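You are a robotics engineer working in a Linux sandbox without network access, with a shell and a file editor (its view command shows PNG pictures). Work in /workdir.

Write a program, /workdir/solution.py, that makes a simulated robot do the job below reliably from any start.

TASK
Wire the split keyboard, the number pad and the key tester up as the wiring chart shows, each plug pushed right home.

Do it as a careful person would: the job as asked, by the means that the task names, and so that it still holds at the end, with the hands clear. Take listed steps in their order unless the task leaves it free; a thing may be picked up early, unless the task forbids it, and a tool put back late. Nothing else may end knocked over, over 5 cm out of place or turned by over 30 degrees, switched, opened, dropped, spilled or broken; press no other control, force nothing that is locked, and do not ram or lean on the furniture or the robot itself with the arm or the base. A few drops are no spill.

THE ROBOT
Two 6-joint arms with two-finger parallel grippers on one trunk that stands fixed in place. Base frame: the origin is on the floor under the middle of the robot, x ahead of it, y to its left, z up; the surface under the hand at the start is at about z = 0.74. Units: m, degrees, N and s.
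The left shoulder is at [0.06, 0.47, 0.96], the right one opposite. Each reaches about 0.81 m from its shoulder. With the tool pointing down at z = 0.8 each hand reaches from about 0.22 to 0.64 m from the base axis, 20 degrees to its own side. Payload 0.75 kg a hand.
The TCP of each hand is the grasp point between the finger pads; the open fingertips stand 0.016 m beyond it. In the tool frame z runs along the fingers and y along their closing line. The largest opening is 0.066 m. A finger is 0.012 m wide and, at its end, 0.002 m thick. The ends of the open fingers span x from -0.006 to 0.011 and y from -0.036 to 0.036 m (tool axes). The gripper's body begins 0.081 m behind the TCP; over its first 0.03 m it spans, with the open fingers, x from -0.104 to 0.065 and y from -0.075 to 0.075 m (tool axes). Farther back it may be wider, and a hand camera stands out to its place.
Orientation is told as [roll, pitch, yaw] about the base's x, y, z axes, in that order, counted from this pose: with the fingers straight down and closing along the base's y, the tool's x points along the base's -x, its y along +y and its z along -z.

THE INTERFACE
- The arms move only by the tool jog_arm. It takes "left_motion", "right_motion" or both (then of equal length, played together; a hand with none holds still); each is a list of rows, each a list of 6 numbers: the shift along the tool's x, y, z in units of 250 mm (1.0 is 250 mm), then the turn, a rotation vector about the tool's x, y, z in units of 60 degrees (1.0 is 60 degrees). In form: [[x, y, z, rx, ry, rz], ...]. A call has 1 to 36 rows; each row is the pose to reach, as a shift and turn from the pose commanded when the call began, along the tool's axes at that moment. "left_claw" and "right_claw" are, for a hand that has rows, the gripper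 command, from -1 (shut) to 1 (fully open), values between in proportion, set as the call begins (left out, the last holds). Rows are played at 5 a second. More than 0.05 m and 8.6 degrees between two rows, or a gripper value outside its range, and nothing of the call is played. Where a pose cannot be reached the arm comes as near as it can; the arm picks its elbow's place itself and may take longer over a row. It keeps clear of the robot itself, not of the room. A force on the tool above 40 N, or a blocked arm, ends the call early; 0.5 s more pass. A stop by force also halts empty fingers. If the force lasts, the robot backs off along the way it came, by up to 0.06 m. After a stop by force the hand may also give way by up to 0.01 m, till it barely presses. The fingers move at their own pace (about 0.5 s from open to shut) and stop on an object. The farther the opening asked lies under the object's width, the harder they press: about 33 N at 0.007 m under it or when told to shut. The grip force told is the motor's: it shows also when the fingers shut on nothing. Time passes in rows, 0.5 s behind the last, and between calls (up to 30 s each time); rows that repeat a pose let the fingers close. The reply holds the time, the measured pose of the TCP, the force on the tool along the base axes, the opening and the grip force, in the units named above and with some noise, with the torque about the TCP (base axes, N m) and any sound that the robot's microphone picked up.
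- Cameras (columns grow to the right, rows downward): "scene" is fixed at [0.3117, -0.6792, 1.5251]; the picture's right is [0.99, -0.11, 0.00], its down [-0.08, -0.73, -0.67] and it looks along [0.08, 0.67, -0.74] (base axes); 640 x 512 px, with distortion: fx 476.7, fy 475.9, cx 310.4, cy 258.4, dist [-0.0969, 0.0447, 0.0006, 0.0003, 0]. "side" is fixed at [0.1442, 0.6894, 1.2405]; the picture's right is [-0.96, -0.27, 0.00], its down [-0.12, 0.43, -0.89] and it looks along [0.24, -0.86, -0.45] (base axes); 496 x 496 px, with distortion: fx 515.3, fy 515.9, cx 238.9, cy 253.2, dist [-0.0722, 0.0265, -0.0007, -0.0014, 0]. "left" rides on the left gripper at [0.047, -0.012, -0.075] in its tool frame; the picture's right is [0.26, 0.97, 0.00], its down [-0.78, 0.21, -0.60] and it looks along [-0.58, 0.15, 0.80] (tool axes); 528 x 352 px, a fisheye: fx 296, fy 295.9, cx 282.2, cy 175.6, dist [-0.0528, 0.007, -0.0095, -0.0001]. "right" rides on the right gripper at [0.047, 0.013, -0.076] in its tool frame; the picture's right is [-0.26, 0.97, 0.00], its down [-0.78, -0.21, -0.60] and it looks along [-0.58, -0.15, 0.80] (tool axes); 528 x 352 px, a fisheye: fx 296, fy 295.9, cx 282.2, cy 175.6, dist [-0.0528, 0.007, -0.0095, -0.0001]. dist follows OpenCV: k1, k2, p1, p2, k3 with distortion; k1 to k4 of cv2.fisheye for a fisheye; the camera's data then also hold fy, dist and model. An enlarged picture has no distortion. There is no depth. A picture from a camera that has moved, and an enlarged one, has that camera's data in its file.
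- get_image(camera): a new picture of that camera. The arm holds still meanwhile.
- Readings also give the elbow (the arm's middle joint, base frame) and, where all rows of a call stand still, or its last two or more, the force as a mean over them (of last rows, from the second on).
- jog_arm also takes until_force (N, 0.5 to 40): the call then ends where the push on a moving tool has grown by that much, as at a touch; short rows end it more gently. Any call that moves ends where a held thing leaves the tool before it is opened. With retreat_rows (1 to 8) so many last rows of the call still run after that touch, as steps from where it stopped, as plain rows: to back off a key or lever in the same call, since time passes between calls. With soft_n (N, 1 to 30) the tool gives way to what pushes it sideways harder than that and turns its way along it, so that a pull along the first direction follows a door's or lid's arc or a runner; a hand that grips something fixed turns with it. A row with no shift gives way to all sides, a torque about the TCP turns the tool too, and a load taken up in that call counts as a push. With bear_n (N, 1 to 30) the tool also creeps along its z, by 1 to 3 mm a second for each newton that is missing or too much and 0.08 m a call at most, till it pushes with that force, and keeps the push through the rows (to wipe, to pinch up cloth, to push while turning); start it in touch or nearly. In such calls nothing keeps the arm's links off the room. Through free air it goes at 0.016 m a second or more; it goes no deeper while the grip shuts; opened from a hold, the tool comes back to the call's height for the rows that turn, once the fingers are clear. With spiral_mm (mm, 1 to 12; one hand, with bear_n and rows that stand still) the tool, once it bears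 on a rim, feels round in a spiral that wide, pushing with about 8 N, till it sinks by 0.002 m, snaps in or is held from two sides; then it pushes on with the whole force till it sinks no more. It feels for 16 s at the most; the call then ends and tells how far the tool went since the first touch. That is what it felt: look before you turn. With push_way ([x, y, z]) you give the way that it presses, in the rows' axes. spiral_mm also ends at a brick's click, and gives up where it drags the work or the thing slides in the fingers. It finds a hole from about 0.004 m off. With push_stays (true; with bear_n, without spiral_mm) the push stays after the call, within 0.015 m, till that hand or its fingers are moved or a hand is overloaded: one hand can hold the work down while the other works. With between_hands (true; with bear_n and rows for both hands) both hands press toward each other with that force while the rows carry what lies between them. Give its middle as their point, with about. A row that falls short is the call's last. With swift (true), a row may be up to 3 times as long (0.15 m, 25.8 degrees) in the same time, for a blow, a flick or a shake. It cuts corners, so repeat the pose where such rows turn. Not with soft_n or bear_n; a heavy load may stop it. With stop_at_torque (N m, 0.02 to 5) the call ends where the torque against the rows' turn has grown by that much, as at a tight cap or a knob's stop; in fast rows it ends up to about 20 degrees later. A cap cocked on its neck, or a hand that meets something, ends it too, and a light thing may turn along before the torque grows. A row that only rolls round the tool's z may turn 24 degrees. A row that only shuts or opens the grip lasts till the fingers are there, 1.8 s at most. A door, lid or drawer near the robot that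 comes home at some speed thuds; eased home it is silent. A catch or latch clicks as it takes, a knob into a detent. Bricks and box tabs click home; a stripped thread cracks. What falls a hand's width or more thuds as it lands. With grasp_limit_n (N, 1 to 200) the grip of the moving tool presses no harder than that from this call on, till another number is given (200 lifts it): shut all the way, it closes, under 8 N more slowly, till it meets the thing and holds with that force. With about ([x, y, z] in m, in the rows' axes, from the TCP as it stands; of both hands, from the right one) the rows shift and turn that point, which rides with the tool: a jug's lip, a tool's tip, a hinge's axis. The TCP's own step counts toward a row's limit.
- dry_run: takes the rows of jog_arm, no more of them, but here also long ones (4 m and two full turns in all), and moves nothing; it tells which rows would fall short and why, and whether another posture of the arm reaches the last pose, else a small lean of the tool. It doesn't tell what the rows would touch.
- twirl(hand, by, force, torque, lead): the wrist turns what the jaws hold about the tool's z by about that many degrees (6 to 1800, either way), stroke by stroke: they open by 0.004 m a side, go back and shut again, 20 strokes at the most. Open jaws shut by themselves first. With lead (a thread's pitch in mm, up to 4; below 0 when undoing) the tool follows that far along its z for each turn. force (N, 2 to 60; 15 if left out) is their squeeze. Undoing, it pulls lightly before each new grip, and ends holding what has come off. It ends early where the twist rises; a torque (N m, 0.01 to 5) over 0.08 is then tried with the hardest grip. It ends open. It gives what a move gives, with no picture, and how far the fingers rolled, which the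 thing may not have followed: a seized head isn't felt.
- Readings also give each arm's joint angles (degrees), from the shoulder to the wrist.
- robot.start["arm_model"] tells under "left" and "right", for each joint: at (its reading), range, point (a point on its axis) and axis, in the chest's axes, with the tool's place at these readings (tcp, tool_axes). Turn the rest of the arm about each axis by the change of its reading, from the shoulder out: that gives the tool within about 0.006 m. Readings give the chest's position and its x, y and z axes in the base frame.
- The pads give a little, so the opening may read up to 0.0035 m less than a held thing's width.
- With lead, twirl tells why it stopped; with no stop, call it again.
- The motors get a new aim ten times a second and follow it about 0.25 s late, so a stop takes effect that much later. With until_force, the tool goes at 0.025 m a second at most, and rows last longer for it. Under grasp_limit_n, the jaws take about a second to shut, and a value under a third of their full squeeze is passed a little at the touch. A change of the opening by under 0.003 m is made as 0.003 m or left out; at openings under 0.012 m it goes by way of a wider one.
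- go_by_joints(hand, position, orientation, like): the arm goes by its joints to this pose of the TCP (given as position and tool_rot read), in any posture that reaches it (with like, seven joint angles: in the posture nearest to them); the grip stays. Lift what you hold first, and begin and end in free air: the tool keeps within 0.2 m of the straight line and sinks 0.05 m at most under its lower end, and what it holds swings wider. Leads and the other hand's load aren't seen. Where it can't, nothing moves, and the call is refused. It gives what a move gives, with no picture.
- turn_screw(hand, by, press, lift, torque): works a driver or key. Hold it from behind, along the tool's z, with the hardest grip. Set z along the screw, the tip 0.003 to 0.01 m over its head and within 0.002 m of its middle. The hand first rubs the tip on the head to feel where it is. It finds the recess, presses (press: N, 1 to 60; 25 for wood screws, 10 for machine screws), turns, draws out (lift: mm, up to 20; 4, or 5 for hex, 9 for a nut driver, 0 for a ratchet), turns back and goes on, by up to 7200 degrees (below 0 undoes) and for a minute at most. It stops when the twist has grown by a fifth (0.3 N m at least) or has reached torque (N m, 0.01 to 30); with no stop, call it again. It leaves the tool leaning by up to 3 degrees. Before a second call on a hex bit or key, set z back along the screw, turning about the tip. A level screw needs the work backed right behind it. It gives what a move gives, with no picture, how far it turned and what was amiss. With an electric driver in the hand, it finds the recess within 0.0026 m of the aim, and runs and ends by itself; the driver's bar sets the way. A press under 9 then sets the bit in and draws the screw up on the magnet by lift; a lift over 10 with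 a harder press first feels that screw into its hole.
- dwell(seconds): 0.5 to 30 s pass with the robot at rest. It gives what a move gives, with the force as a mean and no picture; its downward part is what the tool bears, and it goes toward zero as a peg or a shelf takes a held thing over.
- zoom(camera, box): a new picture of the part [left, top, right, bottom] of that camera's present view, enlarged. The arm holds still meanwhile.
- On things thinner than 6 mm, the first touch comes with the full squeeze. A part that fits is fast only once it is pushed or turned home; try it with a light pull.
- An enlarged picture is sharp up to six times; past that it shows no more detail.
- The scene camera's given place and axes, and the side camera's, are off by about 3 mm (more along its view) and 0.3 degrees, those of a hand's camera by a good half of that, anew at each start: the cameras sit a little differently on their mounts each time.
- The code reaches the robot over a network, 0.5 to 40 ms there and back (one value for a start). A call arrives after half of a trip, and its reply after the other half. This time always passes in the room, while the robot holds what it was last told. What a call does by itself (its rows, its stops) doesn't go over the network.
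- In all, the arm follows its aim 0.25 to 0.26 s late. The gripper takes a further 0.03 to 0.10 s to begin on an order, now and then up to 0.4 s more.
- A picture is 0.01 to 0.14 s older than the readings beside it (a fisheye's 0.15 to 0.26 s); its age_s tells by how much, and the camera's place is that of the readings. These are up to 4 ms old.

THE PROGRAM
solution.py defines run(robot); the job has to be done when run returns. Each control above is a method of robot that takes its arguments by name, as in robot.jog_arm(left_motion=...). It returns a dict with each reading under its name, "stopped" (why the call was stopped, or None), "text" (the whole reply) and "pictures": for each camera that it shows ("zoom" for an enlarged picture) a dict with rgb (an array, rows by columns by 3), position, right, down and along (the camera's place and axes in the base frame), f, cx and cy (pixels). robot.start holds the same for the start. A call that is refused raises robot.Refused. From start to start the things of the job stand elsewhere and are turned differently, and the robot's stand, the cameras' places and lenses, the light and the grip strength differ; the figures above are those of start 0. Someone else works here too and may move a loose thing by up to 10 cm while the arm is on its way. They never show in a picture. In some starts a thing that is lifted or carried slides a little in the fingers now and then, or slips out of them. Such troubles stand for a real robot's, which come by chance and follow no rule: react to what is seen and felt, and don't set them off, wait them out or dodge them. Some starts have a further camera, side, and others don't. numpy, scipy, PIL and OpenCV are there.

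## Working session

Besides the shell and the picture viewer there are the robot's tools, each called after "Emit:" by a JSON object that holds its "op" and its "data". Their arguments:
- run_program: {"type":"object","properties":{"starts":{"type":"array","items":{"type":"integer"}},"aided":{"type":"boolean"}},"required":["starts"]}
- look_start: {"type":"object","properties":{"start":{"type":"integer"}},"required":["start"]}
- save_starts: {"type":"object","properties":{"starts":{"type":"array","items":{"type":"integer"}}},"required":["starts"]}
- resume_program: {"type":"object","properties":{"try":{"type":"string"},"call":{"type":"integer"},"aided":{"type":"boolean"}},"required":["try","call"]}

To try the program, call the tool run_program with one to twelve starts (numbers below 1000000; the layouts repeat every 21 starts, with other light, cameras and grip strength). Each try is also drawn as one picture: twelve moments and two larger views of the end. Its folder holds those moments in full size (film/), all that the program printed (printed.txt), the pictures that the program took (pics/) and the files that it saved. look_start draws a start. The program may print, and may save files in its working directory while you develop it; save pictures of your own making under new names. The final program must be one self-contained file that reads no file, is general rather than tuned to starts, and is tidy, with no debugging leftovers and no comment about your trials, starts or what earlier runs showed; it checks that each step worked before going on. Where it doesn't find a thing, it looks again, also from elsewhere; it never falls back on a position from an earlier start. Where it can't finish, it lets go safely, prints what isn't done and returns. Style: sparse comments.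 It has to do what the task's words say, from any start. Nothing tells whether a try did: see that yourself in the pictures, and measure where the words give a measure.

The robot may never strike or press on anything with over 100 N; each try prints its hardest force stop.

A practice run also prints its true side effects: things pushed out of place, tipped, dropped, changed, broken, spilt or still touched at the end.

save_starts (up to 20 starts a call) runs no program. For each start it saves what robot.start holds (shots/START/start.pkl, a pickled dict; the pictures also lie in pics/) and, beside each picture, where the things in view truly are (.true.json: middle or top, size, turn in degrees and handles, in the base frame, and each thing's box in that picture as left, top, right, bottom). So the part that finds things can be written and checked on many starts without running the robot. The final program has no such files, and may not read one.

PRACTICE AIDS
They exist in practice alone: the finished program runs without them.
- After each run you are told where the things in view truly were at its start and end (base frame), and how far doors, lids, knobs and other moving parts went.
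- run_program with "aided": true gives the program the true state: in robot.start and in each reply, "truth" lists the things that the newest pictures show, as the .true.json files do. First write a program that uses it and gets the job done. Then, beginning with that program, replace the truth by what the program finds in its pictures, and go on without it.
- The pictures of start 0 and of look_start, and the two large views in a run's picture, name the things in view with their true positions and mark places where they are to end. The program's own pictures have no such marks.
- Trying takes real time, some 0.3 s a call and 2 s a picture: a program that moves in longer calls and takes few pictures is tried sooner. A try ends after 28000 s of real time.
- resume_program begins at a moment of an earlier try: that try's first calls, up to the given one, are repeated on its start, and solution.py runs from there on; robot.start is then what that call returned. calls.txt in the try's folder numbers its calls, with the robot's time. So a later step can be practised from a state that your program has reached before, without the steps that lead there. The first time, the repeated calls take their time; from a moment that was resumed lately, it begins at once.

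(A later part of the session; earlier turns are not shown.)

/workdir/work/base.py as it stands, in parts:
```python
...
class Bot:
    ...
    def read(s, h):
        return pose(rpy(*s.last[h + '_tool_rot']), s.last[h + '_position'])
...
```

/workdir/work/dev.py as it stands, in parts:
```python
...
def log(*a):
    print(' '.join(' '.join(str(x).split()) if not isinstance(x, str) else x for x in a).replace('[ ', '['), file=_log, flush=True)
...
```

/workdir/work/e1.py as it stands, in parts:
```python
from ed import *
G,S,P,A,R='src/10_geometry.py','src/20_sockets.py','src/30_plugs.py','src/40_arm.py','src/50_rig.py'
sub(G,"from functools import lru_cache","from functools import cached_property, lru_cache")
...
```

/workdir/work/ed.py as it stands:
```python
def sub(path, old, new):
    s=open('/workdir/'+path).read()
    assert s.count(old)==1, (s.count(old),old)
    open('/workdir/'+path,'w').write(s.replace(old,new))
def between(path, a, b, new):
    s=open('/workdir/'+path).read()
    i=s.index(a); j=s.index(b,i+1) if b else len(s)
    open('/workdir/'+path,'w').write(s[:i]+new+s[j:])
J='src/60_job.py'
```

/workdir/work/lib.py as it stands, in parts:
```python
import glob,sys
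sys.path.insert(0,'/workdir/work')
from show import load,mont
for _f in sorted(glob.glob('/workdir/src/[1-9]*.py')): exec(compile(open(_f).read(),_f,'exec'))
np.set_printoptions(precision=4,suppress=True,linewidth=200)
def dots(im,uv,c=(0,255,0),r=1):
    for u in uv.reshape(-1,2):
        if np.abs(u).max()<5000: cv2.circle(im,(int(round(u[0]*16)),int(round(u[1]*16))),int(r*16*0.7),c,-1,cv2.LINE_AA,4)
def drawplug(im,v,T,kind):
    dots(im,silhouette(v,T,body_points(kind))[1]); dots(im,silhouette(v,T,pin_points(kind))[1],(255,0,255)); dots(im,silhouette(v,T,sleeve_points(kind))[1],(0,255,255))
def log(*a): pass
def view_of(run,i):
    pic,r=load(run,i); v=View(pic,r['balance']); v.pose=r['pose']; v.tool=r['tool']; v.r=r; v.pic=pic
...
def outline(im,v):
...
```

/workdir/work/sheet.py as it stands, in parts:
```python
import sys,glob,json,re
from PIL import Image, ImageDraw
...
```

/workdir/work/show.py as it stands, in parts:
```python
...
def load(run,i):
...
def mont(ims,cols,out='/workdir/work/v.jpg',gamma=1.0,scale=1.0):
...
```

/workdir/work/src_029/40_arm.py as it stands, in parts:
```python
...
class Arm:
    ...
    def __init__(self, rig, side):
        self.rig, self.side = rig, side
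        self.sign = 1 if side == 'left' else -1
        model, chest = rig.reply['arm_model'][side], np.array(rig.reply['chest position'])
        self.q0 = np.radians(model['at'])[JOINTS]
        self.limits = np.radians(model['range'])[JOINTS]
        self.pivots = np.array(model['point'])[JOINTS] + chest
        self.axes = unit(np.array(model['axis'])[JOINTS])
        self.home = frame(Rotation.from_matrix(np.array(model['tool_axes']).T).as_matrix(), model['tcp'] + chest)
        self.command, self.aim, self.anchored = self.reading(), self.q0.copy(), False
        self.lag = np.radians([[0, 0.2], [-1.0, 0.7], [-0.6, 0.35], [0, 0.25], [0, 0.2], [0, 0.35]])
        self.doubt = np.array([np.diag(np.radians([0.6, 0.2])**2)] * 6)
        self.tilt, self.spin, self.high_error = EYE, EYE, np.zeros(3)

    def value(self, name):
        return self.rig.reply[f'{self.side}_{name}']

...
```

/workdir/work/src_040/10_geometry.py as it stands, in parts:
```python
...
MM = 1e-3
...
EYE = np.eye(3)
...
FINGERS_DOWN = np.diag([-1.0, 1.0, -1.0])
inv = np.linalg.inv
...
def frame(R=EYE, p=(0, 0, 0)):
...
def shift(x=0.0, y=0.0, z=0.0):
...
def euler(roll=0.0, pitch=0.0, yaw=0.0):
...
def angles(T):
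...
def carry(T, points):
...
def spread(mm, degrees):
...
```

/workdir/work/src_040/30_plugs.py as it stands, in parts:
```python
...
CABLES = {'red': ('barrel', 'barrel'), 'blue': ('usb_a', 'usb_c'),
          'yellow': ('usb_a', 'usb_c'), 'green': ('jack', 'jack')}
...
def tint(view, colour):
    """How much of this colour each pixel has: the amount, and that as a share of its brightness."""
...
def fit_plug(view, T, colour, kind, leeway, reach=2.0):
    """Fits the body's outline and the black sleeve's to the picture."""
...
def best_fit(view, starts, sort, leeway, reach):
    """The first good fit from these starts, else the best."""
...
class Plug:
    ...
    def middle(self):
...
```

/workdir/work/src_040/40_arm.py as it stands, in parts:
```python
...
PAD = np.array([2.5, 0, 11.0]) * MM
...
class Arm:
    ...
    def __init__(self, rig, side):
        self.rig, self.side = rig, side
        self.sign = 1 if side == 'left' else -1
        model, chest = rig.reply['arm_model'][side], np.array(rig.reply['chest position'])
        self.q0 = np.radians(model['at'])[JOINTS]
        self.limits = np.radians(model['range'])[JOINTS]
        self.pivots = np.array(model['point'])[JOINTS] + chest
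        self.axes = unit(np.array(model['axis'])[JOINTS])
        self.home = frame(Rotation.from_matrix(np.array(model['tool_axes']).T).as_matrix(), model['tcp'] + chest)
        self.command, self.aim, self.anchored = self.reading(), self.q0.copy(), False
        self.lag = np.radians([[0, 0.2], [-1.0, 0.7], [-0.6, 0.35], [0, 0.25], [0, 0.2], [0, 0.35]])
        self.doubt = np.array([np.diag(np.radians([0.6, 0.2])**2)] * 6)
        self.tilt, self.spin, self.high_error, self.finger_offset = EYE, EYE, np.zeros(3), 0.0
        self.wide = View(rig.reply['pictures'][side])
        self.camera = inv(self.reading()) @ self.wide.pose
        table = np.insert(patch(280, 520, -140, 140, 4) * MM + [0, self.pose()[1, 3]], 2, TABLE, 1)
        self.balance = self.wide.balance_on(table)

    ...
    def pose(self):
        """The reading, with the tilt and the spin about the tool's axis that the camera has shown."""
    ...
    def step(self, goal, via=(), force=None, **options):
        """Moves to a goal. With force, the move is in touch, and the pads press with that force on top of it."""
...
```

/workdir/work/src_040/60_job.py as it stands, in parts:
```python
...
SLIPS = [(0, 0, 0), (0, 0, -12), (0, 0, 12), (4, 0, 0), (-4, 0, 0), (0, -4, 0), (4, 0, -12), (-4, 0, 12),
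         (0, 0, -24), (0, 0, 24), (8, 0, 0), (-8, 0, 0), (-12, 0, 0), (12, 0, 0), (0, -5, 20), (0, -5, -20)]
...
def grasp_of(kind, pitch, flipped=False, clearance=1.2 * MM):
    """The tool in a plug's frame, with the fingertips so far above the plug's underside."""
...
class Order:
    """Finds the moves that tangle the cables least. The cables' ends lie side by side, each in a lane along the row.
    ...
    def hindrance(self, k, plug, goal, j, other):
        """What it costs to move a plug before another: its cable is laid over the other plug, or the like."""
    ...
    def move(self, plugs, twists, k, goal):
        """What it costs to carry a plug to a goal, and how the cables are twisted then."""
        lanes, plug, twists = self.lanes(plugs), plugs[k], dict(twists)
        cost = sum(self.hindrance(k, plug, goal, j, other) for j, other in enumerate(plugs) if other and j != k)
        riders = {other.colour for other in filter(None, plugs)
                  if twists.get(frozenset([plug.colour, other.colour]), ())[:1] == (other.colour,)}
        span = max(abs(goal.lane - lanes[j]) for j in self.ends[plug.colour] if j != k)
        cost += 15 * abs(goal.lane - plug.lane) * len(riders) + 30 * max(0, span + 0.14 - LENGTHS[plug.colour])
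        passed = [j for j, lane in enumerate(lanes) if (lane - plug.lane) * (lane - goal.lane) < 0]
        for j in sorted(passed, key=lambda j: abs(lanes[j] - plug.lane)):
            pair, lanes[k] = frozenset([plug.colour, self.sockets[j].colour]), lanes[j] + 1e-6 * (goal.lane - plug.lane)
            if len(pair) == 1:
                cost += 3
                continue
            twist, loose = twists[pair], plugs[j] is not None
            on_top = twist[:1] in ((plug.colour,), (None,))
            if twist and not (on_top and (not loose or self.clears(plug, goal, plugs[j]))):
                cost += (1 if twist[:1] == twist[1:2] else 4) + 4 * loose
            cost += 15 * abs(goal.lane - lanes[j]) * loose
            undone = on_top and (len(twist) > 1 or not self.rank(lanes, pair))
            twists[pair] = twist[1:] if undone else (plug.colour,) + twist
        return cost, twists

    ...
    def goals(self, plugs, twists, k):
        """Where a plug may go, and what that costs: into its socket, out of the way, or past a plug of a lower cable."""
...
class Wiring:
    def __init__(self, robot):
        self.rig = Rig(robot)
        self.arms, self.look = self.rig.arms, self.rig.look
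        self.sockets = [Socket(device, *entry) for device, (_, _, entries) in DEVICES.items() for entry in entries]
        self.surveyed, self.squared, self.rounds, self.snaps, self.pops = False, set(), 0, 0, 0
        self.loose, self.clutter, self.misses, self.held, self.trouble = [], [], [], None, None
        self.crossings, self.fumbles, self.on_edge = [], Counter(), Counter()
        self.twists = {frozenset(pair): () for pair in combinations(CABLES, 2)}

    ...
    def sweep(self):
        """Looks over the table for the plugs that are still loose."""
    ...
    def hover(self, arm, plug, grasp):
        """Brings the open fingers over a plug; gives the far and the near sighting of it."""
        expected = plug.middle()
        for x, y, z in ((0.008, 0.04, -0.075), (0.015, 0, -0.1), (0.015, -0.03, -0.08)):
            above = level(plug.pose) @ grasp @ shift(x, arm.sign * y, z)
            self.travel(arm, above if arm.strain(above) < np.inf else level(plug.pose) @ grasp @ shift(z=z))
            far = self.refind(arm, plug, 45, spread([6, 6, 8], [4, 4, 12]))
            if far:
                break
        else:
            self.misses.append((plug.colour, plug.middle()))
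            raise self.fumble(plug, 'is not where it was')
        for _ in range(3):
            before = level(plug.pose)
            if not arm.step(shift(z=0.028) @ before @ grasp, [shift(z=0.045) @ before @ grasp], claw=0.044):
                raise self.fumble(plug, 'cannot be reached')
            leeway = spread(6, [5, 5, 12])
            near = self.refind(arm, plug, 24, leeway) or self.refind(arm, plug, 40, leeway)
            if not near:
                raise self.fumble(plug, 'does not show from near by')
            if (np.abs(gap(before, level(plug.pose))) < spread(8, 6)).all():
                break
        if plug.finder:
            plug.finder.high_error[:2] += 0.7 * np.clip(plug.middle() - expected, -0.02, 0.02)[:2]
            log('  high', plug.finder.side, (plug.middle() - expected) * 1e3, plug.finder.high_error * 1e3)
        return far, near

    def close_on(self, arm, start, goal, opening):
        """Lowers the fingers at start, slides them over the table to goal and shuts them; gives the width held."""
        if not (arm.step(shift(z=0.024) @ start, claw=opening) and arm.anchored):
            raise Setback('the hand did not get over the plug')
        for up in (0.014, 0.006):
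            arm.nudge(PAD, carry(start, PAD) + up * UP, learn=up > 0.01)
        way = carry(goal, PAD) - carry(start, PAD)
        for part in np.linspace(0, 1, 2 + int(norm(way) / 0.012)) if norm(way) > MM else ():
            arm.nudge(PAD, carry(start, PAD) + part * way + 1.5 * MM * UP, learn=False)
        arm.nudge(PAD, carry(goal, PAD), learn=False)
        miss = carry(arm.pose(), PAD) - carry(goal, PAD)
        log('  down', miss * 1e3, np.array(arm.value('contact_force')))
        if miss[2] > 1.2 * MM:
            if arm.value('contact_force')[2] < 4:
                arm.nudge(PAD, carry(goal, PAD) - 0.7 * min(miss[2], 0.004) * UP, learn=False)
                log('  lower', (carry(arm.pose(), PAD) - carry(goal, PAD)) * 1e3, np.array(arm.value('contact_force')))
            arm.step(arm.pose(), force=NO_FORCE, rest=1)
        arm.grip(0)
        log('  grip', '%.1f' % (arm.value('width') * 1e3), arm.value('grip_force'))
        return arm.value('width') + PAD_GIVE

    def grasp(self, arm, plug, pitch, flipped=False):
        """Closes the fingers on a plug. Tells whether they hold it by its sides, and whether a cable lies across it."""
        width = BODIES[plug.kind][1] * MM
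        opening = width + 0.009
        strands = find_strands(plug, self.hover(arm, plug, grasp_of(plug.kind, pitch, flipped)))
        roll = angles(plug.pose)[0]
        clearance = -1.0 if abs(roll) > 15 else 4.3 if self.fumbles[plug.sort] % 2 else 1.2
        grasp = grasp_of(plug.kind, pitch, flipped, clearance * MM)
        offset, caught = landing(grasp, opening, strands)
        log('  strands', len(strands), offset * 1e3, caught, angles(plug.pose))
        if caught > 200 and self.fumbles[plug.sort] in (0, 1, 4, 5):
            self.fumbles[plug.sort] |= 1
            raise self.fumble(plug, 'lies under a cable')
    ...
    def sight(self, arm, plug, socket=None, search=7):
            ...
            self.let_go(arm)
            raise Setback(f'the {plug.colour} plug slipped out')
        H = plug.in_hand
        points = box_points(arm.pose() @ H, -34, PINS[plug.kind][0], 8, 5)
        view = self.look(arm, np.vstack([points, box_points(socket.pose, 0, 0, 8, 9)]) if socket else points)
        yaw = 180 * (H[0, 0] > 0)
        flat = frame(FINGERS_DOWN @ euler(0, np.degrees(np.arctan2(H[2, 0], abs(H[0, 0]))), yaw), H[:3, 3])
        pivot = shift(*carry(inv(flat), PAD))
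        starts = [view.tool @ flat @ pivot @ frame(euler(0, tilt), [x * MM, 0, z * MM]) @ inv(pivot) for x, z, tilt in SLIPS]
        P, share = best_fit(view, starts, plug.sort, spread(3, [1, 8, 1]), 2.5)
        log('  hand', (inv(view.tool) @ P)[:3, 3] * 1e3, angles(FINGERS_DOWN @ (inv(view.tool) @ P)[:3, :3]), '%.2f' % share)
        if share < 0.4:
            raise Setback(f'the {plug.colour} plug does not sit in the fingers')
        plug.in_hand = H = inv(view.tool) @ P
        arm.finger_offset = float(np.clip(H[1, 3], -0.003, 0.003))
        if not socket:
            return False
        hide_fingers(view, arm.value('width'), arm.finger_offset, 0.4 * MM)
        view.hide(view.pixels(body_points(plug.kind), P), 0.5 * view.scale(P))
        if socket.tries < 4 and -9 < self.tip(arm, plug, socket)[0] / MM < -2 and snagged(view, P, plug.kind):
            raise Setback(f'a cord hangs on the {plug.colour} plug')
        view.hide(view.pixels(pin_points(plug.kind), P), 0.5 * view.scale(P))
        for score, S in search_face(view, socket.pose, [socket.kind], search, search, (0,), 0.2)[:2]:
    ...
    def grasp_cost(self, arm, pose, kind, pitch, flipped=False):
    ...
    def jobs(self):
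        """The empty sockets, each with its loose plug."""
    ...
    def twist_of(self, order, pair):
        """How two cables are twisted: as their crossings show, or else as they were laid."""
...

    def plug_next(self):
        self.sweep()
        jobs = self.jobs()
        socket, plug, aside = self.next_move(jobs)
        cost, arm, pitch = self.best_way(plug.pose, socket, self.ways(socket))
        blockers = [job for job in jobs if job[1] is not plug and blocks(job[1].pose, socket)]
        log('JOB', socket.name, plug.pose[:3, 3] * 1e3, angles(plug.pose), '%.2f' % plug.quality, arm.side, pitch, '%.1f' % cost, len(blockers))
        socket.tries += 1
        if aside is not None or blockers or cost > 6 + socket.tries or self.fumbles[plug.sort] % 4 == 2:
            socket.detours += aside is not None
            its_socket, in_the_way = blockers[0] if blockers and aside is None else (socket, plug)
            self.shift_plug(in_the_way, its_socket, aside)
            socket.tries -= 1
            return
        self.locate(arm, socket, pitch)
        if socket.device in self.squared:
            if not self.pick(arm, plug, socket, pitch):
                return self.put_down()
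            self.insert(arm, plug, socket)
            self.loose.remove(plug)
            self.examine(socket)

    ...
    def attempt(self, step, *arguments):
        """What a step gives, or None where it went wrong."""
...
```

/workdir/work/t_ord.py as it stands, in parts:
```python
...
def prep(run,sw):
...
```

View /workdir/work/v.jpg

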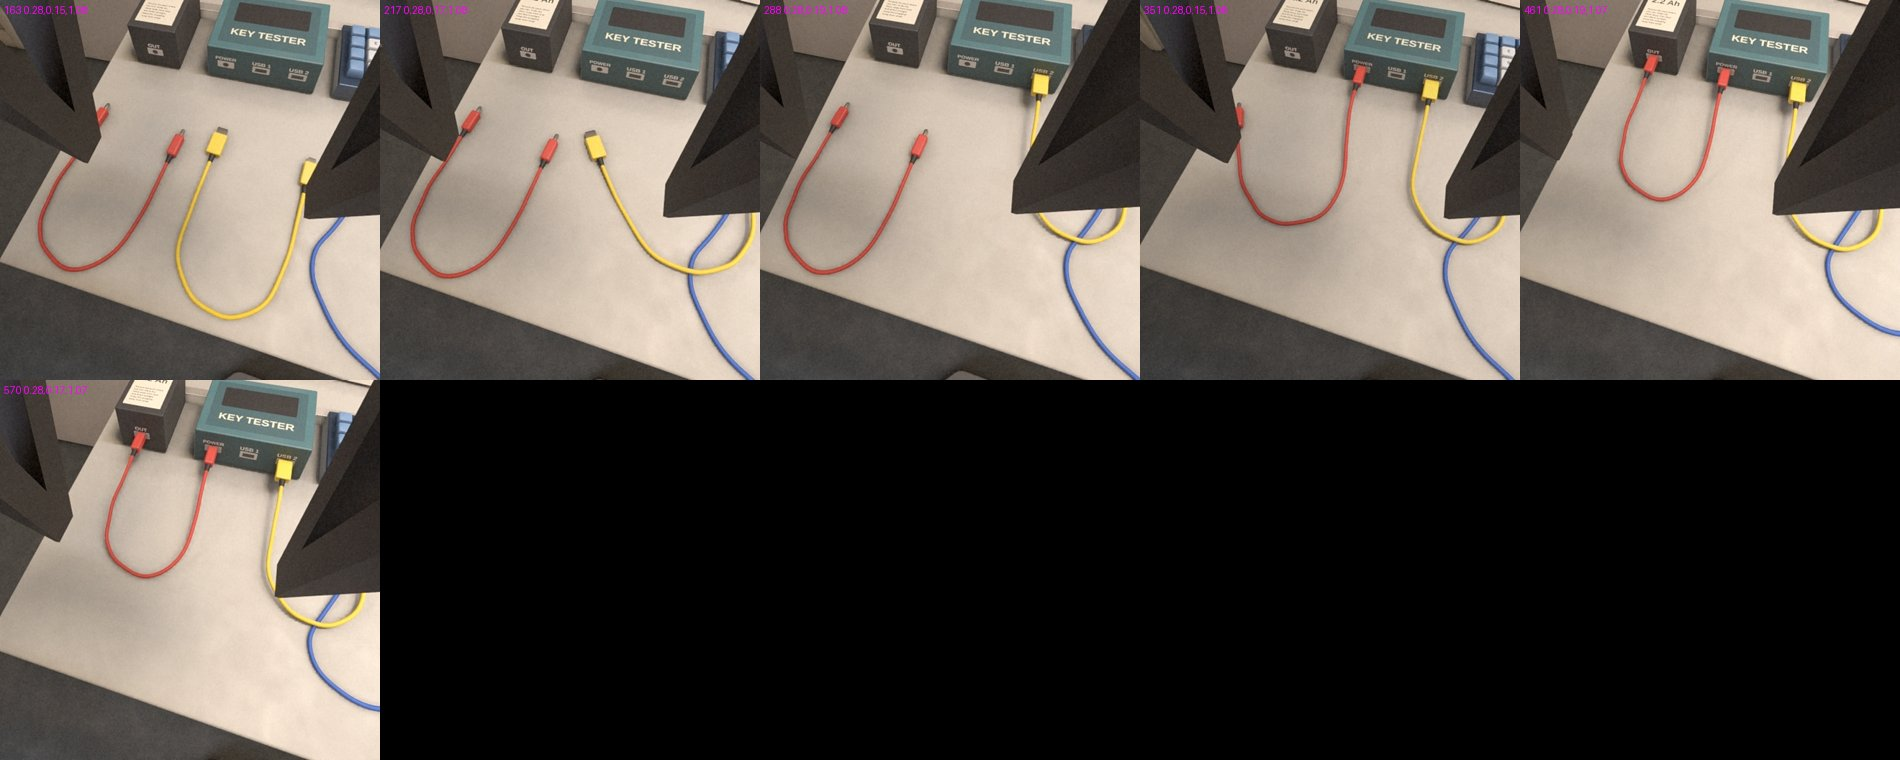

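```bash
cd /workdir; for d in runs/040_*; do echo -n "$(basename $d | cut -c5-) "; grep "^  high" $d/log.txt | python3 -c "
import sys,re
for l in sys.stdin:
    v=re.findall(r'-?\d+\.?\d*',l); print(l.split()[1][0]+'%.0f,%.0f'%(float(v[0]),float(v[1])),end=' ')
print()"; done; grep -E "^  sockets" runs/040_start48/log.txt | tail -32 | sed -E 's/.*(\[[^]]*\] [-0-9.]+)$/\1/' | tr '\n' ' '
```

```text
start40 r7,-2 r-0,-2 r-0,-0 l6,5 l4,7 l1,-4 l-5,1 l3,1 
start41 l4,-4 l-3,-6 r5,-5 r0,-2 r3,0 r-3,-1 l5,-6 l-0,3 r5,-2 l-3,-3 l-1,7 
start43 l-4,-6 l7,-6 l1,-2 l-1,-1 l0,1 r4,0 r-2,-1 l4,1 l0,0 
start48 l2,21 l3,3 l6,-1 l-2,-4 r1,2 r3,1 r2,4 l14,-0 l-12,6 
start50 l4,-3 l3,-2 l-2,-2 l1,-0 l-8,6 l2,-4 r9,6 r4,-1 
start54 l6,-1 l1,-2 l-1,-1 l3,4 r-1,4 l-0,2 r5,1 r-1,0 
start59 l5,4 l4,-3 l2,-6 l-2,6 r10,-3 r-2,-2 r-5,-2 l-3,-6 l1,6 
start60 l10,14 l-2,-1 l6,0 l1,-3 r5,3 l2,4 r1,1 r3,-4 
start78 l13,12 r7,-5 r2,-0 l-10,-10 l-4,-8 l-0,-3 l2,2 l4,6 l-4,-11 l2,6 
start79 l3,2 l1,4 l2,-1 l0,-3 l0,-0 r6,4 r-3,3 l3,4 r1,-0 l-2,0 
start84 l7,-9 l-0,-2 l-8,-4 l4,-3 l2,-1 l0,2 l1,1 r-0,7 l-4,6 r4,2 r2,-3 
start98 r8,1 r-2,1 l6,-29 l-4,-18 l-2,-5 l9,-8 l-22,6 l-2,10 
[0. 0. 0.] 0.0 [1.9 0.9 0. ] -0.0 [2.6 1.2 0. ] -0.0 [2.8 0.8 0. ] -0.0 [2.8 0.4 0. ] -0.0 [2.8 0.1 0. ] -0.0 [0. 0. 0.] 0.0 [0. 0. 0.] 0.0 [-0.3 1.7 -0. ] 0.0 [-0.6 2.3 -0. ] 0.0 [-0.6 2.7 -0. ] 0.0 [-0.4 2.7 -0. ] 0.0 [2. 1.7 0. ] 4.0 [2. 1.7 0. ] 4.0 [2. 0.9 0. ] 4.0 [2.1 0.7 0. ] 4.0 [1.7 0.2 0. ] 4.0 [1.6 -0. 0. ] 4.0 [-0.2 2.6 0. ] -2.1 [-0.3 2.5 0. ] -2.1 [-0.4 2.3 -0. ] -2.1 [-0.2 2.4 0. ] -2.1 [1.8 0.1 0. ] 4.0 [2.1 0.3 0. ] 4.0 [2.5 1. 0. ] 4.0 [2.2 1.5 0. ] 4.0 [-0.2 2.5 0. ] -2.1 [-0.2 2.5 0. ] -2.1 [-0.2 2.4 0. ] -2.1 [2. 0.8 0. ] 4.0 [1.7 0.7 0. ] 4.0 
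```

```bash
cd /workdir/work; python3 - <<'E'
from ed import *
sub(J,"""            plug.finder.high_error[:2] += 0.7 * np.clip(plug.middle() - expected, -0.02, 0.02)[:2]
""","""            weight, limit = (0.7, 0.02) if plug.finder.high_error.any() else (1, 0.035)
            plug.finder.high_error[:2] += weight * np.clip(plug.middle() - expected, -limit, limit)[:2]
""")
sub(J,"""    def close_on(self""","""    def gauge(self, arm):
        \"\"\"Looks at one plug from near by, which tells how this hand errs from high up.\"\"\"
        plugs = [plug for plug in self.loose if plug.finder is arm and self.grasp_cost(arm, plug.pose, plug.kind, -16) < 3]
        if plugs:
            plug = max(plugs, key=lambda plug: plug.quality - 2 * abs(plug.lane - 0.17 * arm.sign))
            self.hover(arm, plug, grasp_of(plug.kind, -16))

    def close_on(self""")
sub(J,"""    def plug_next(self):
        self.sweep()
""","""    def plug_next(self):
        self.sweep()
        if not self.gauged:
            self.gauged = True
            for arm in self.arms:
                self.attempt(self.gauge, arm)
            self.sweep()
""")
sub(J,"self.surveyed, self.squared, self.rounds, self.snaps, self.pops = False, set(), 0, 0, 0","self.surveyed, self.gauged, self.squared, self.rounds, self.snaps, self.pops = False, False, set(), 0, 0, 0")
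E
cd ..; grep -E "^  (order|plan)|JOB|SETBACK|SHIFT|DRAG|STOP|  lay" runs/040_start84/log.txt | cut -c1-170 | head -24;  grep -E "^  (order|plan)|JOB|SETBACK|SHIFT|DRAG|STOP|  lay" runs/040_start59/log.txt | cut -c1-170 | head -14; python3 work/sheet.py 040_start84 100 640 mid 5 380
```

```text
  order ry:y [161.8 62.1 -18.2 202.9 104.2 -220. -300.9 -393.4] seen y>r277 y>r270
  plan 17.1 1065 yc>78 rT>54 rT rR bc ba gm gs yc ya
JOB number pad USB [408. 102.2 739.1] [0.8 1.2 -9. ] 2.71 left -32 2.0 0
SHIFT yellow 0 -16 False
  lay [449.1 181.6 744.1] 40.0
  order ry:yy [155. 55.2 -24.7 198.4 176.4 -220.7 -296.9 -394.2] seen y>r292 y>r410
  plan 18.0 916 rR>54 yc ya>-138 rT rR ya bc ba gm gs
JOB key tester POWER [428.6 56.6 740.2] [4.9 3.2 6. ] 2.74 left -16 0.0 0
SHIFT red 0 -16 False
  lay [427.1 108.5 745.5] 0.0
  order ry:yy [151.9 116.7 -26.8 195.5 175.6 -221.3 -297.5 -394.9] seen y>r292 y>r291 y>r404
  plan 14.6 149 yc ya>-128 rT rR ya bc ba gm gs
JOB number pad USB [456.7 182.6 735.5] [-4.3 6.8 33.2] 2.49 left -32 2.0 0
  order ry:yy [155.4 118.6 -24.7 192. -20.9 -219.9 -301. -393.4] seen y>r325 y>r375 y>r319
  plan 6.5 29 ya>-123 rT rR ya bc ba gm gs
JOB key tester USB 2 [425.9 200.8 737.2] [-4.3 2.5 42.4] 2.62 left -16 0.0 0
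SHIFT yellow 0 -16 False
  lay [452.1 65.9 744.5] 0.0
  order  [153. 116.8 -26.1 74.2 -20.9 -220.3 -302.1 -394.2] seen 
  plan 1.8 18 rT rR ya bc ba gm gs
JOB power pack OUT [420.9 153.8 737.6] [0.7 3.3 3.9] 2.61 left -16 0.0 0
  order  [246.6 112.4 -30.5 69.4 -20.9 -221.3 -297.5 -394.9] seen 
  plan 1.0 9 rR ya bc ba gm gs
JOB key tester POWER [436.4 108.2 739. ] [3.7 3. -18.7] 2.71 left -16 0.0 0
  order ry:r [164.9 79.6 -48.8 140.7 42.4 -238.5 -281.9 -379.2] seen r>y275 r>y276
  plan 4.1 53 rT ya rR yc bc ba gm gs
JOB power pack OUT [375.2 164.4 741.1] [1.1 1.9 -2.3] 2.66 left -16 0.0 0
  order ry:r [243.6 83.6 -45.8 144.5 45.5 -239.1 -278.8 -379.7] seen r>y314 r>y316
  plan 5.7 59 rR yc ya bc ba gm gs
JOB key tester POWER [367.6 73.6 745.3] [3.5 0.2 -49.9] 2.75 left -16 0.0 0
  order  [243.6 164.1 -49.1 140.3 42.9 -239.8 -279.3 -380.3] seen 
  plan 2.2 19 yc ya bc ba gm gs
JOB number pad USB [446.6 43.3 742.2] [0.8 1.8 2. ] 2.73 right -28 1.3 0
SETBACK the yellow plug does not sit in the fingers
  lay [402.4 0.5 744.1] 0.0
  order  [243.6 164.1 -52. 137. -2.4 -237.5 -277. -378.3] seen 
  plan 2.0 18 ya yc bc ba gm gs
JOB key tester USB 2 [444. 138.3 740.2] [-1.1 1.5 5.6] 2.66 left -16 0.0 0
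7 pics
```

View /workdir/work/v.jpg

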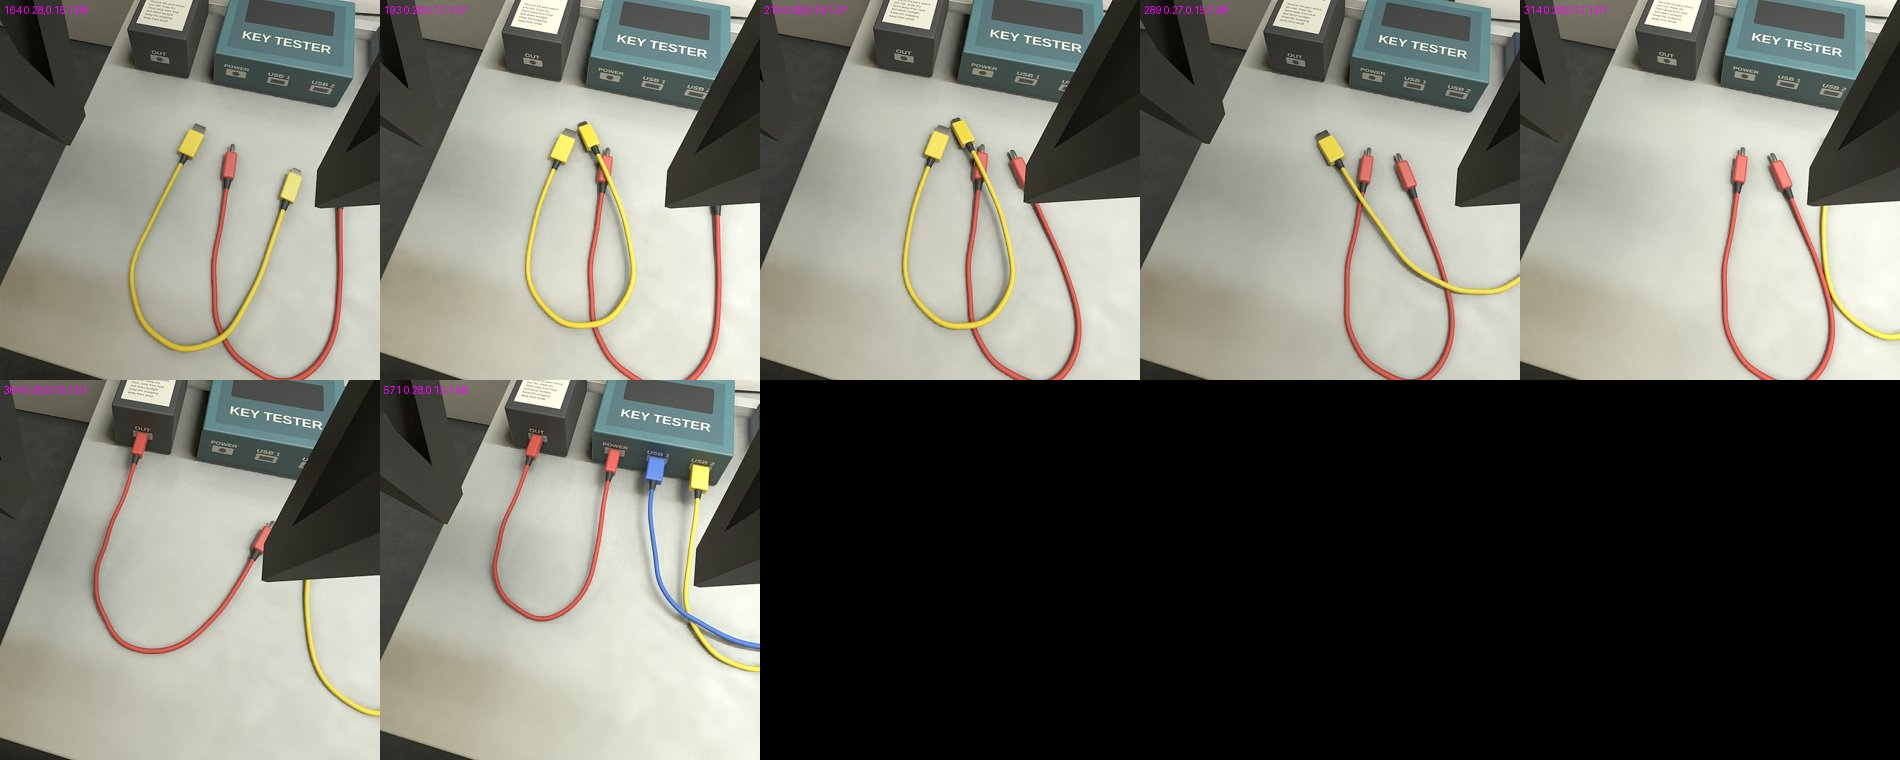

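```bash
cd /workdir/work; python3 t_sweeps.py 040_start; cat > t_exp.py <<'E'
from t_ord import *
code={'rT':0,'rR':1,'ba':2,'ya':3,'yc':4,'bc':5,'gm':6,'gs':7}
run=sys.argv[1]; S=pickle.load(open(f'sw_{run}.pk','rb')); W,F=prep(run,S[int(sys.argv[2])])
W.twists={frozenset(p):() for p in combinations(CABLES,2)}
o=Order(W.sockets,W.jobs()); tw0={p:W.twist_of(o,p) for p in W.twists}
print(np.round([p.middle()[:2]*1e3 for p in o.start if p]).tolist(), np.round([s.pose[1,3]*1e3 for s in W.sockets]))
for plan in sys.argv[3:]:
  plugs,tw=o.start,tw0; tot=0
  for m in plan.split():
    k=code[m[:2]]; gs=list(o.goals(plugs,tw,k))
    fee,g=gs[0] if len(m)==2 else min(gs[1:],key=lambda g:abs((g[1].lane-plugs[k].lane)*1e3-int(m[3:])))
    c,after=o.move(plugs,tw,k,g); tot+=c+fee
    print(m,'%.0f fee %.1f cost %.1f'%(g.lane*1e3,fee,c),'hind',{j:round(o.hindrance(k,plugs[k],g,j,p),1) for j,p in enumerate(plugs) if p and j!=k and o.hindrance(k,plugs[k],g,j,p)>0.3},[''.join(c[0] for c in t) for t in after.values() if t])
    plugs,tw=plugs[:k]+(None if g in o.seats else g,)+plugs[k+1:],after
  print('total %.1f'%tot)
E
python3 t_exp.py 040_start84 0 "yc ya>-179 rT rR ya" "yc>78 rT>54 rT rR yc ya"; python3 t_ord.py "[0]" "range(21)"| cut -c1-100
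```

```text
[[409.0, 162.0], [410.0, 62.0], [370.0, -18.0], [421.0, 203.0], [395.0, 104.0], [394.0, -220.0], [394.0, -301.0], [420.0, -393.0]] [ 246.  165.  124.   81.  -20. -126. -201. -280.]
yc -20 fee 0.8 cost 2.9 hind {1: np.float64(1.0)} ['yy', 'y']
ya>-179 22 fee 3.1 cost 2.9 hind {} ['y']
rT 246 fee 0.8 cost 0.0 hind {} ['y']
rR 165 fee 0.0 cost 0.0 hind {} ['y']
ya 81 fee 0.0 cost 0.1 hind {} ['y']
total 10.6
yc>78 182 fee 2.5 cost 2.0 hind {0: np.float64(1.4)} []
rT>54 217 fee 2.5 cost 4.0 hind {3: np.float64(3.1)} ['rr']
rT 246 fee 0.8 cost 1.0 hind {3: np.float64(1.0)} ['rr']
rR 165 fee 0.0 cost 0.8 hind {4: np.float64(0.7)} ['rr']
yc -20 fee 0.7 cost 1.7 hind {} ['yrr', 'y']
ya 81 fee 0.0 cost 0.0 hind {} ['rr', 'y']
total 16.1
L0 r0 ry:y  | plan 17.1 1068 yc>78 rT>54 rT rR bc ba gm gs yc ya 0.3s
L0 r0 ry:y  | plan 11.1 224 yc ya>-179 rT rR ya bc ba gm gs 0.1s
L1 r0 ry:r  | plan 14.1 1619 gm gs bc rR>67 ba yc ya rR rT 0.5s
L1 r0 ry:r  | plan 13.9 1545 bc rR>66 ba gm gs yc ya rR rT 0.5s
L2 r0 ry:y bg:b  | plan 6.5 156 yc ya>-89 rT rR ya gm bc ba gs 0.1s
L3 r0 ry:y  | plan 8.5 339 ba>-55 yc ya>-98 rT rR ya bc ba gm gs 0.3s
L4 r0 ry:r by:yb  | plan 8.7 382 rT rR>73 rR ya yc>-84 bc ba yc gm gs 0.2s
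L4 r0 ry:r by:yb  | plan 8.7 266 rT rR>73 rR ya yc>-84 bc ba yc gm gs 0.1s
L5 r0 bg:g  | plan 7.8 454 rR rT yc ya gm>-74 bc ba gm gs 0.1s
L6 r0   | plan 3.2 100 yc ya rR rT bc ba gm gs 0.0s
L6 r0   | plan 2.8 89 yc ya rR rT bc ba gm gs 0.0s
L7 r0 br:b ry:y by:b  | plan 12.2 584 ba>-94 yc ya>-88 rT rR ya ba bc gm gs 0.3s
L7 r0 br:b ry:y by:b  | plan 11.7 485 ba>-101 yc ya>-88 rT rR ya ba bc gm gs 0.2s
L8 r0   | plan 3.3 82 yc ya rR rT bc ba gm gs 0.0s
L8 r0   | plan 3.4 93 yc ya rR rT bc ba gm gs 0.0s
L9 r0   | plan 4.7 83 rT rR bc ya ba yc gm gs 0.0s
L10 r0 ry:r  | plan 5.7 82 rT rR yc ya bc ba gm gs 0.1s
L11 r0 by:y  | plan 6.7 311 rT rR ya>54 ba yc ya bc gm gs 0.1s
L12 r0 ry:r  | plan 3.3 31 rT rR yc ya bc ba gm gs 0.1s
L12 r0 ry:r  | plan 3.3 30 rT rR yc ya bc ba gm gs 0.1s
L13 r0 ry:y bg:gb  | plan 8.3 325 ya>-55 rT rR ya yc gm bc ba gs 0.2s
L14 r0 by:b  | plan 6.4 244 yc ba>-54 ya rR rT ba bc gs gm 0.1s
L14 r0 by:b  | plan 6.5 275 gs gm yc ba>-54 ya rR rT ba bc 0.1s
L15 r0 bg:b  | plan 6.3 262 gm gs bc ba>-55 yc ya ba rR rT 0.1s
L15 r0 bg:b  | plan 6.3 235 gs gm bc ba>-55 yc ya ba rR rT 0.1s
L16 r0 ry:y bg:b  | plan 7.8 375 yc ya>-110 rT rR ya gm bc ba gs 0.2s
L16 r0 ry:y bg:b  | plan 7.4 327 yc ya>-108 rT rR ya gm bc ba gs 0.2s
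L17 r0 ry:r  | plan 4.1 53 rT ya rR yc bc ba gm gs 0.0s
L17 r0 ry:r  | plan 3.7 38 rT ya rR yc bc ba gm gs 0.0s
L18 r0 ry:r  | plan 3.1 37 rT ya rR yc bc ba gm gs 0.1s
L18 r0 ry:r  | plan 3.1 37 rT ya rR yc bc ba gm gs 0.1s
L19 r0 ry:y  | plan 6.9 264 gs gm bc yc rR ba ya rT 0.1s
L19 r0 ry:y  | plan 6.9 257 gs gm bc yc rR ba ya rT 0.1s
L20 r0 ry:r bg:gg  | plan 11.4 742 rT rR bc>-54 yc ya gs gm bc ba 0.5s
L20 r0 ry:r bg:gg  | plan 11.8 623 rT ya rR bc>-54 yc gs gm bc ba 0.4s
```

```bash
cd /workdir/work; python3 t_ord.py "[0]" "range(21)"| cut -c1-100 | sed -E 's/ [0-9]+ / /; s/ [0-9.]+s$//' > o1.txt; python3 - <<'E'
from ed import *
sub(J,"""            twist, loose = twists[pair], plugs[j] is not None
            on_top = twist[:1] in ((plug.colour,), (None,))
            if twist and not (on_top and (not loose or self.clears(plug, goal, plugs[j]))):
""","""            twist, loose = twists[pair], plugs[j] is not None
            on_top, clears = twist[:1] in ((plug.colour,), (None,)), not loose or self.clears(plug, goal, plugs[j])
            if not (twist or clears):
                continue
            if twist and not (on_top and clears):
""")
E
python3 t_ord.py "[0]" "range(21)"| cut -c1-100 | sed -E 's/ [0-9]+ / /; s/ [0-9.]+s$//' > o2.txt; diff o1.txt o2.txt; cd ..; grep -B12 -A3 "does not sit" runs/040_start59/log.txt | cut -c1-170
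```

```text
1c1
< L0 r0 ry:y  | plan 17.1 yc>78 rT>54 rT rR bc ba gm gs yc ya
---
> L0 r0 ry:y  | plan 11.6 yc ya>-181 rT rR ya bc ba gm gs
32,33c32,33
< L19 r0 ry:y  | plan 6.9 gs gm bc yc rR ba ya rT
< L19 r0 ry:y  | plan 6.9 gs gm bc yc rR ba ya rT
---
> L19 r0 ry:y  | plan 5.1 gs gm bc ba yc rR ya rT
> L19 r0 ry:y  | plan 5.1 gs gm bc ba yc rR ya rT
  sockets usb_c [498.2 -19.2 751.5] -0.6 [-0.2 1.3 0. ] 2.7
pic 61 call 247 t 310
  plug yellow usb_c [447.7 37.7 738.3] [1. 1. 1.3] 1.80 0.99
pic 62 call 249 t 312
  plug yellow usb_c [449. 37.4 739.4] [-1.5 0.5 1.6] 1.80 0.77
  high left [2.5 -5.8 -3.1] [8.4 -3.5 0. ]
  strands 12 0.0 0 [-1.5 0.5 1.6]
  down [-0.4 1.8 1.8] [-1.8 -2.1 5.7]
  grip 11.8 32.8
  across 0
pic 63 call 257 t 322
  hand [-7.7 0.4 25.6] [-0.3 31. -0.4] 0.35
SETBACK the yellow plug does not sit in the fingers
  lay [402.4 0.5 744.1] 0.0
ROUND 3 call 260
pic 64 call 264 t 336
```

```bash
cd /workdir/work; cat > t_h.py <<'E'
from t2 import *
run,i=sys.argv[1],int(sys.argv[2]); sort=tuple(sys.argv[3:5]); p=np.array(eval(sys.argv[5]))*MM; ang=eval(sys.argv[6])
v=view_of(run,i); T=v.tool@frame(FINGERS_DOWN@euler(*ang),p)
P,share=fit_plug(v,T,*sort,spread(3,[1,8,1]),2.5); print(share)
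im=v.rgb.astype(np.uint8).copy(); drawplug(im,v,P,sort[1]); outline(im,v)
pur=tint(v,sort[0])[1]; am=tint(v,sort[0])[0]
mont([v.rgb.astype(np.uint8),im,np.repeat(np.clip(pur*400,0,255).astype(np.uint8)[...,None],3,2)],3)
E
python3 t_h.py 040_start59 63 yellow usb_c "[-7.7,0.4,25.6]" "[-0.3,31,-0.4]"; cd ..; cat runs/04[0]*/log.txt runs/03[6-9]*/log.txt | grep "^  hand" | awk '{print $NF}' | python3 -c "
import sys,numpy as np
a=np.array([float(l) for l in sys.stdin]); print(len(a),np.percentile(a,[0,0.5,1,2,5,10,50]))"
```

```text
0.28888888888888886
2319 [0.35   0.6159 0.65   0.68   0.73   0.78   0.91  ]
```

View /workdir/work/v.jpg

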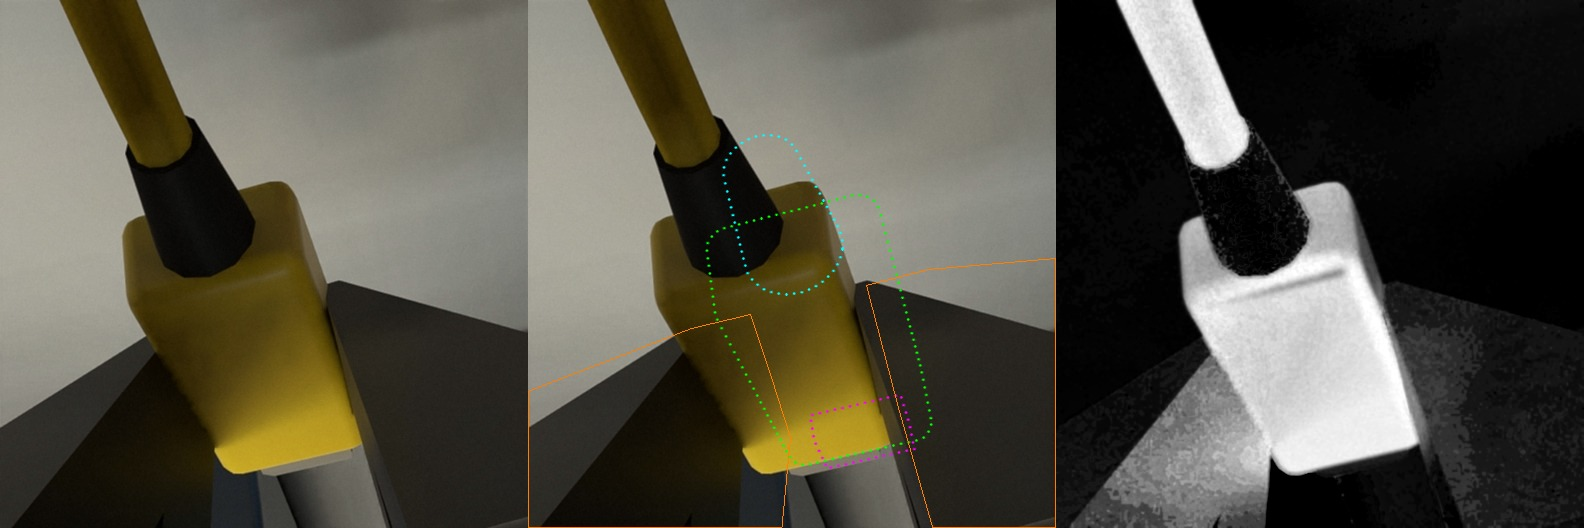

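```bash
cd /workdir; python3 - <<'E'
import glob,re,pickle,numpy as np
out=[]
for d in sorted(glob.glob('runs/0[234]*_start*')):
    try: L=open(d+'/log.txt').read().split('\n')
    except: continue
    side=None; ys={'left':[],'right':[]}
    for l in L:
        if l.startswith('pic'):
            i=int(l.split()[1]); side='left' if glob.glob(d+'/%03d_left.pkl'%i) else 'right'
        if l.startswith('  hand') and side:
            v=[float(x) for x in re.findall(r'-?\d+\.?\d*',l)]
            if v[-1]>0.7: ys[side].append(v[1])
    if len(ys['left'])>5 and len(ys['right'])>5: out.append((d[5:],np.median(ys['left']),np.median(ys['right']),np.std(ys['left']),np.std(ys['right'])))
a=np.array([o[1:] for o in out]); print(len(a),'mean',a.mean(0),'std',a.std(0))
print(np.sort(a[:,0]).round(1)); print(np.sort(a[:,1]).round(1))
print([o[0] for o in out if max(abs(o[1]),abs(o[2]))>2.4])
E
grep -E "^  (hand|down)" runs/040_start59/log.txt | cut -c1-70 | sed -n '12,22p'
```

```text
91 mean [-0.00494505  0.15        0.12327592  0.08717532] std [1.41049938 1.49501002 0.0533004  0.04668922]
[-2.8 -2.8 -2.6 -2.3 -2.3 -2.2 -2.1 -2.1 -2.  -1.9 -1.9 -1.6 -1.6 -1.5
 -1.3 -1.3 -1.3 -1.3 -1.3 -1.2 -1.1 -1.  -1.  -0.9 -0.9 -0.8 -0.8 -0.8
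 -0.8 -0.7 -0.7 -0.7 -0.7 -0.6 -0.6 -0.5 -0.4 -0.3 -0.3 -0.3 -0.2 -0.2
 -0.2 -0.2 -0.2 -0.2 -0.1  0.   0.   0.2  0.2  0.2  0.2  0.3  0.3  0.3
  0.3  0.4  0.4  0.5  0.5  0.6  0.7  0.8  0.8  0.8  0.9  1.   1.   1.1
  1.1  1.1  1.2  1.3  1.3  1.4  1.5  1.6  1.7  1.8  1.8  1.9  2.2  2.2
  2.3  2.4  2.5  2.5  2.6  2.9  3.4]
[-3.6 -2.9 -2.8 -2.8 -2.6 -2.6 -2.5 -2.2 -2.  -1.9 -1.7 -1.7 -1.6 -1.5
 -1.4 -1.3 -1.2 -1.1 -1.1 -1.1 -1.  -1.  -1.  -0.9 -0.9 -0.9 -0.8 -0.7
 -0.6 -0.5 -0.5 -0.3 -0.3 -0.3 -0.1 -0.   0.   0.   0.1  0.1  0.2  0.2
  0.2  0.3  0.3  0.3  0.4  0.4  0.5  0.6  0.6  0.7  0.7  0.7  0.7  0.8
  0.8  0.8  0.8  0.8  0.9  0.9  0.9  1.   1.   1.   1.   1.   1.   1.
  1.3  1.3  1.5  1.5  1.6  1.6  1.7  1.7  1.7  1.7  1.7  1.8  1.9  2.2
  2.2  2.4  2.7  2.7  2.9  3.   3.4]
['021_start21', '024_start34', '025_start105', '025_start108', '026_start110', '026_start112', '026_start113', '026_start116', '029_start132', '036_start43', '036_start45', '037_start70', '038_start44', '038_start46', '039_start67', '039_start76', '039_start95', '040_start43', '040_start59']
  hand [-9.9 -0.2 17. ] [-1.2 16.6 -0.3] 0.93
  hand [-9.9 -0.2 17.1] [-1.2 16.5 -0.6] 0.94
  hand [-9.8 -0.2 17. ] [-1.1 16.5 -0.5] 0.94
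  hand [-9.8 -0.2 17. ] [-1.1 16.6 -0.5] 0.94
  hand [-9.8 -0.2 16.9] [-1.1 16.6 -0.5] 0.94
  hand [-9.7 -0.2 16.9] [-1.1 16.7 -0.5] 0.94
  down [-0.4 1.8 1.8] [-1.8 -2.1 5.7]
  hand [-7.7 0.4 25.6] [-0.3 31. -0.4] 0.35
  down [-0.8 -0.1 -0.2] [-1. 1. 1.6]
  hand [-10.6 -0.2 17.1] [-1.6 15.9 0.1] 1.00
  hand [-10.6 -0.1 17.2] [-1.3 15.9 0.3] 1.00
```

```bash
cd /workdir/work; python3 - <<'E'
from ed import *
sub(J,"""        starts = [view.tool @ flat @ pivot @ frame(euler(0, tilt), [x * MM, 0, z * MM]) @ inv(pivot) for x, z, tilt in SLIPS]
""","""        starts = [view.tool @ flat @ pivot @ frame(euler(0, tilt), np.array([x, y, z]) * MM) @ inv(pivot)
                  for y in (0, 3.5, -3.5) for x, z, tilt in SLIPS]
""")
sub(J,"arm.finger_offset = float(np.clip(H[1, 3], -0.003, 0.003))","arm.finger_offset, arm.clearance = float(np.clip(H[1, 3], -0.005, 0.005)), 0.009")
sub(J,"""        if not (arm.step(shift(z=0.024) @ start, claw=opening) and arm.anchored):""","""        start, goal = (T @ shift(y=-arm.finger_offset) for T in (start, goal))
        if not (arm.step(shift(z=0.024) @ start, claw=opening) and arm.anchored):""")
sub(J,"opening = width + 0.009\n","opening = width + arm.clearance\n")
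sub('src/40_arm.py',"""        self.tilt, self.spin, self.high_error, self.finger_offset = EYE, EYE, np.zeros(3), 0.0
""","""        self.tilt, self.spin, self.high_error = EYE, EYE, np.zeros(3)
        # The fingers open wider till a held plug has shown how far aside of its given place the camera sits.
        self.finger_offset, self.spare_width = 0.0, 0.013
""")
s=open('/workdir/'+J).read().replace('arm.clearance','arm.spare_width'); open('/workdir/'+J,'w').write(s)
E
cat > t_h2.py <<'E'
from t2 import *
v=view_of('040_start59',63)
flat=frame(FINGERS_DOWN@euler(0,28,0),np.array([-8.5,0,21])*MM); pivot=shift(*carry(inv(flat),PAD))
import time; t=time.time()
starts=[v.tool@flat@pivot@frame(euler(0,tilt),np.array([x,y,z])*MM)@inv(pivot) for y in (0,3.5,-3.5) for x,z,tilt in SLIPS]
P,share=best_fit(v,starts,('yellow','usb_c'),spread(3,[1,8,1]),2.5); H=inv(v.tool)@P
print(share,H[:3,3]*1e3,angles(FINGERS_DOWN@H[:3,:3]),time.time()-t)
E
python3 t_h2.py; cd ..; sh work/build.sh
```

```text
0.7017543859649122 [-5.8858 -2.9802 22.0702] [-0.1657 27.3533  0.203 ] 1.8304457664489746
```

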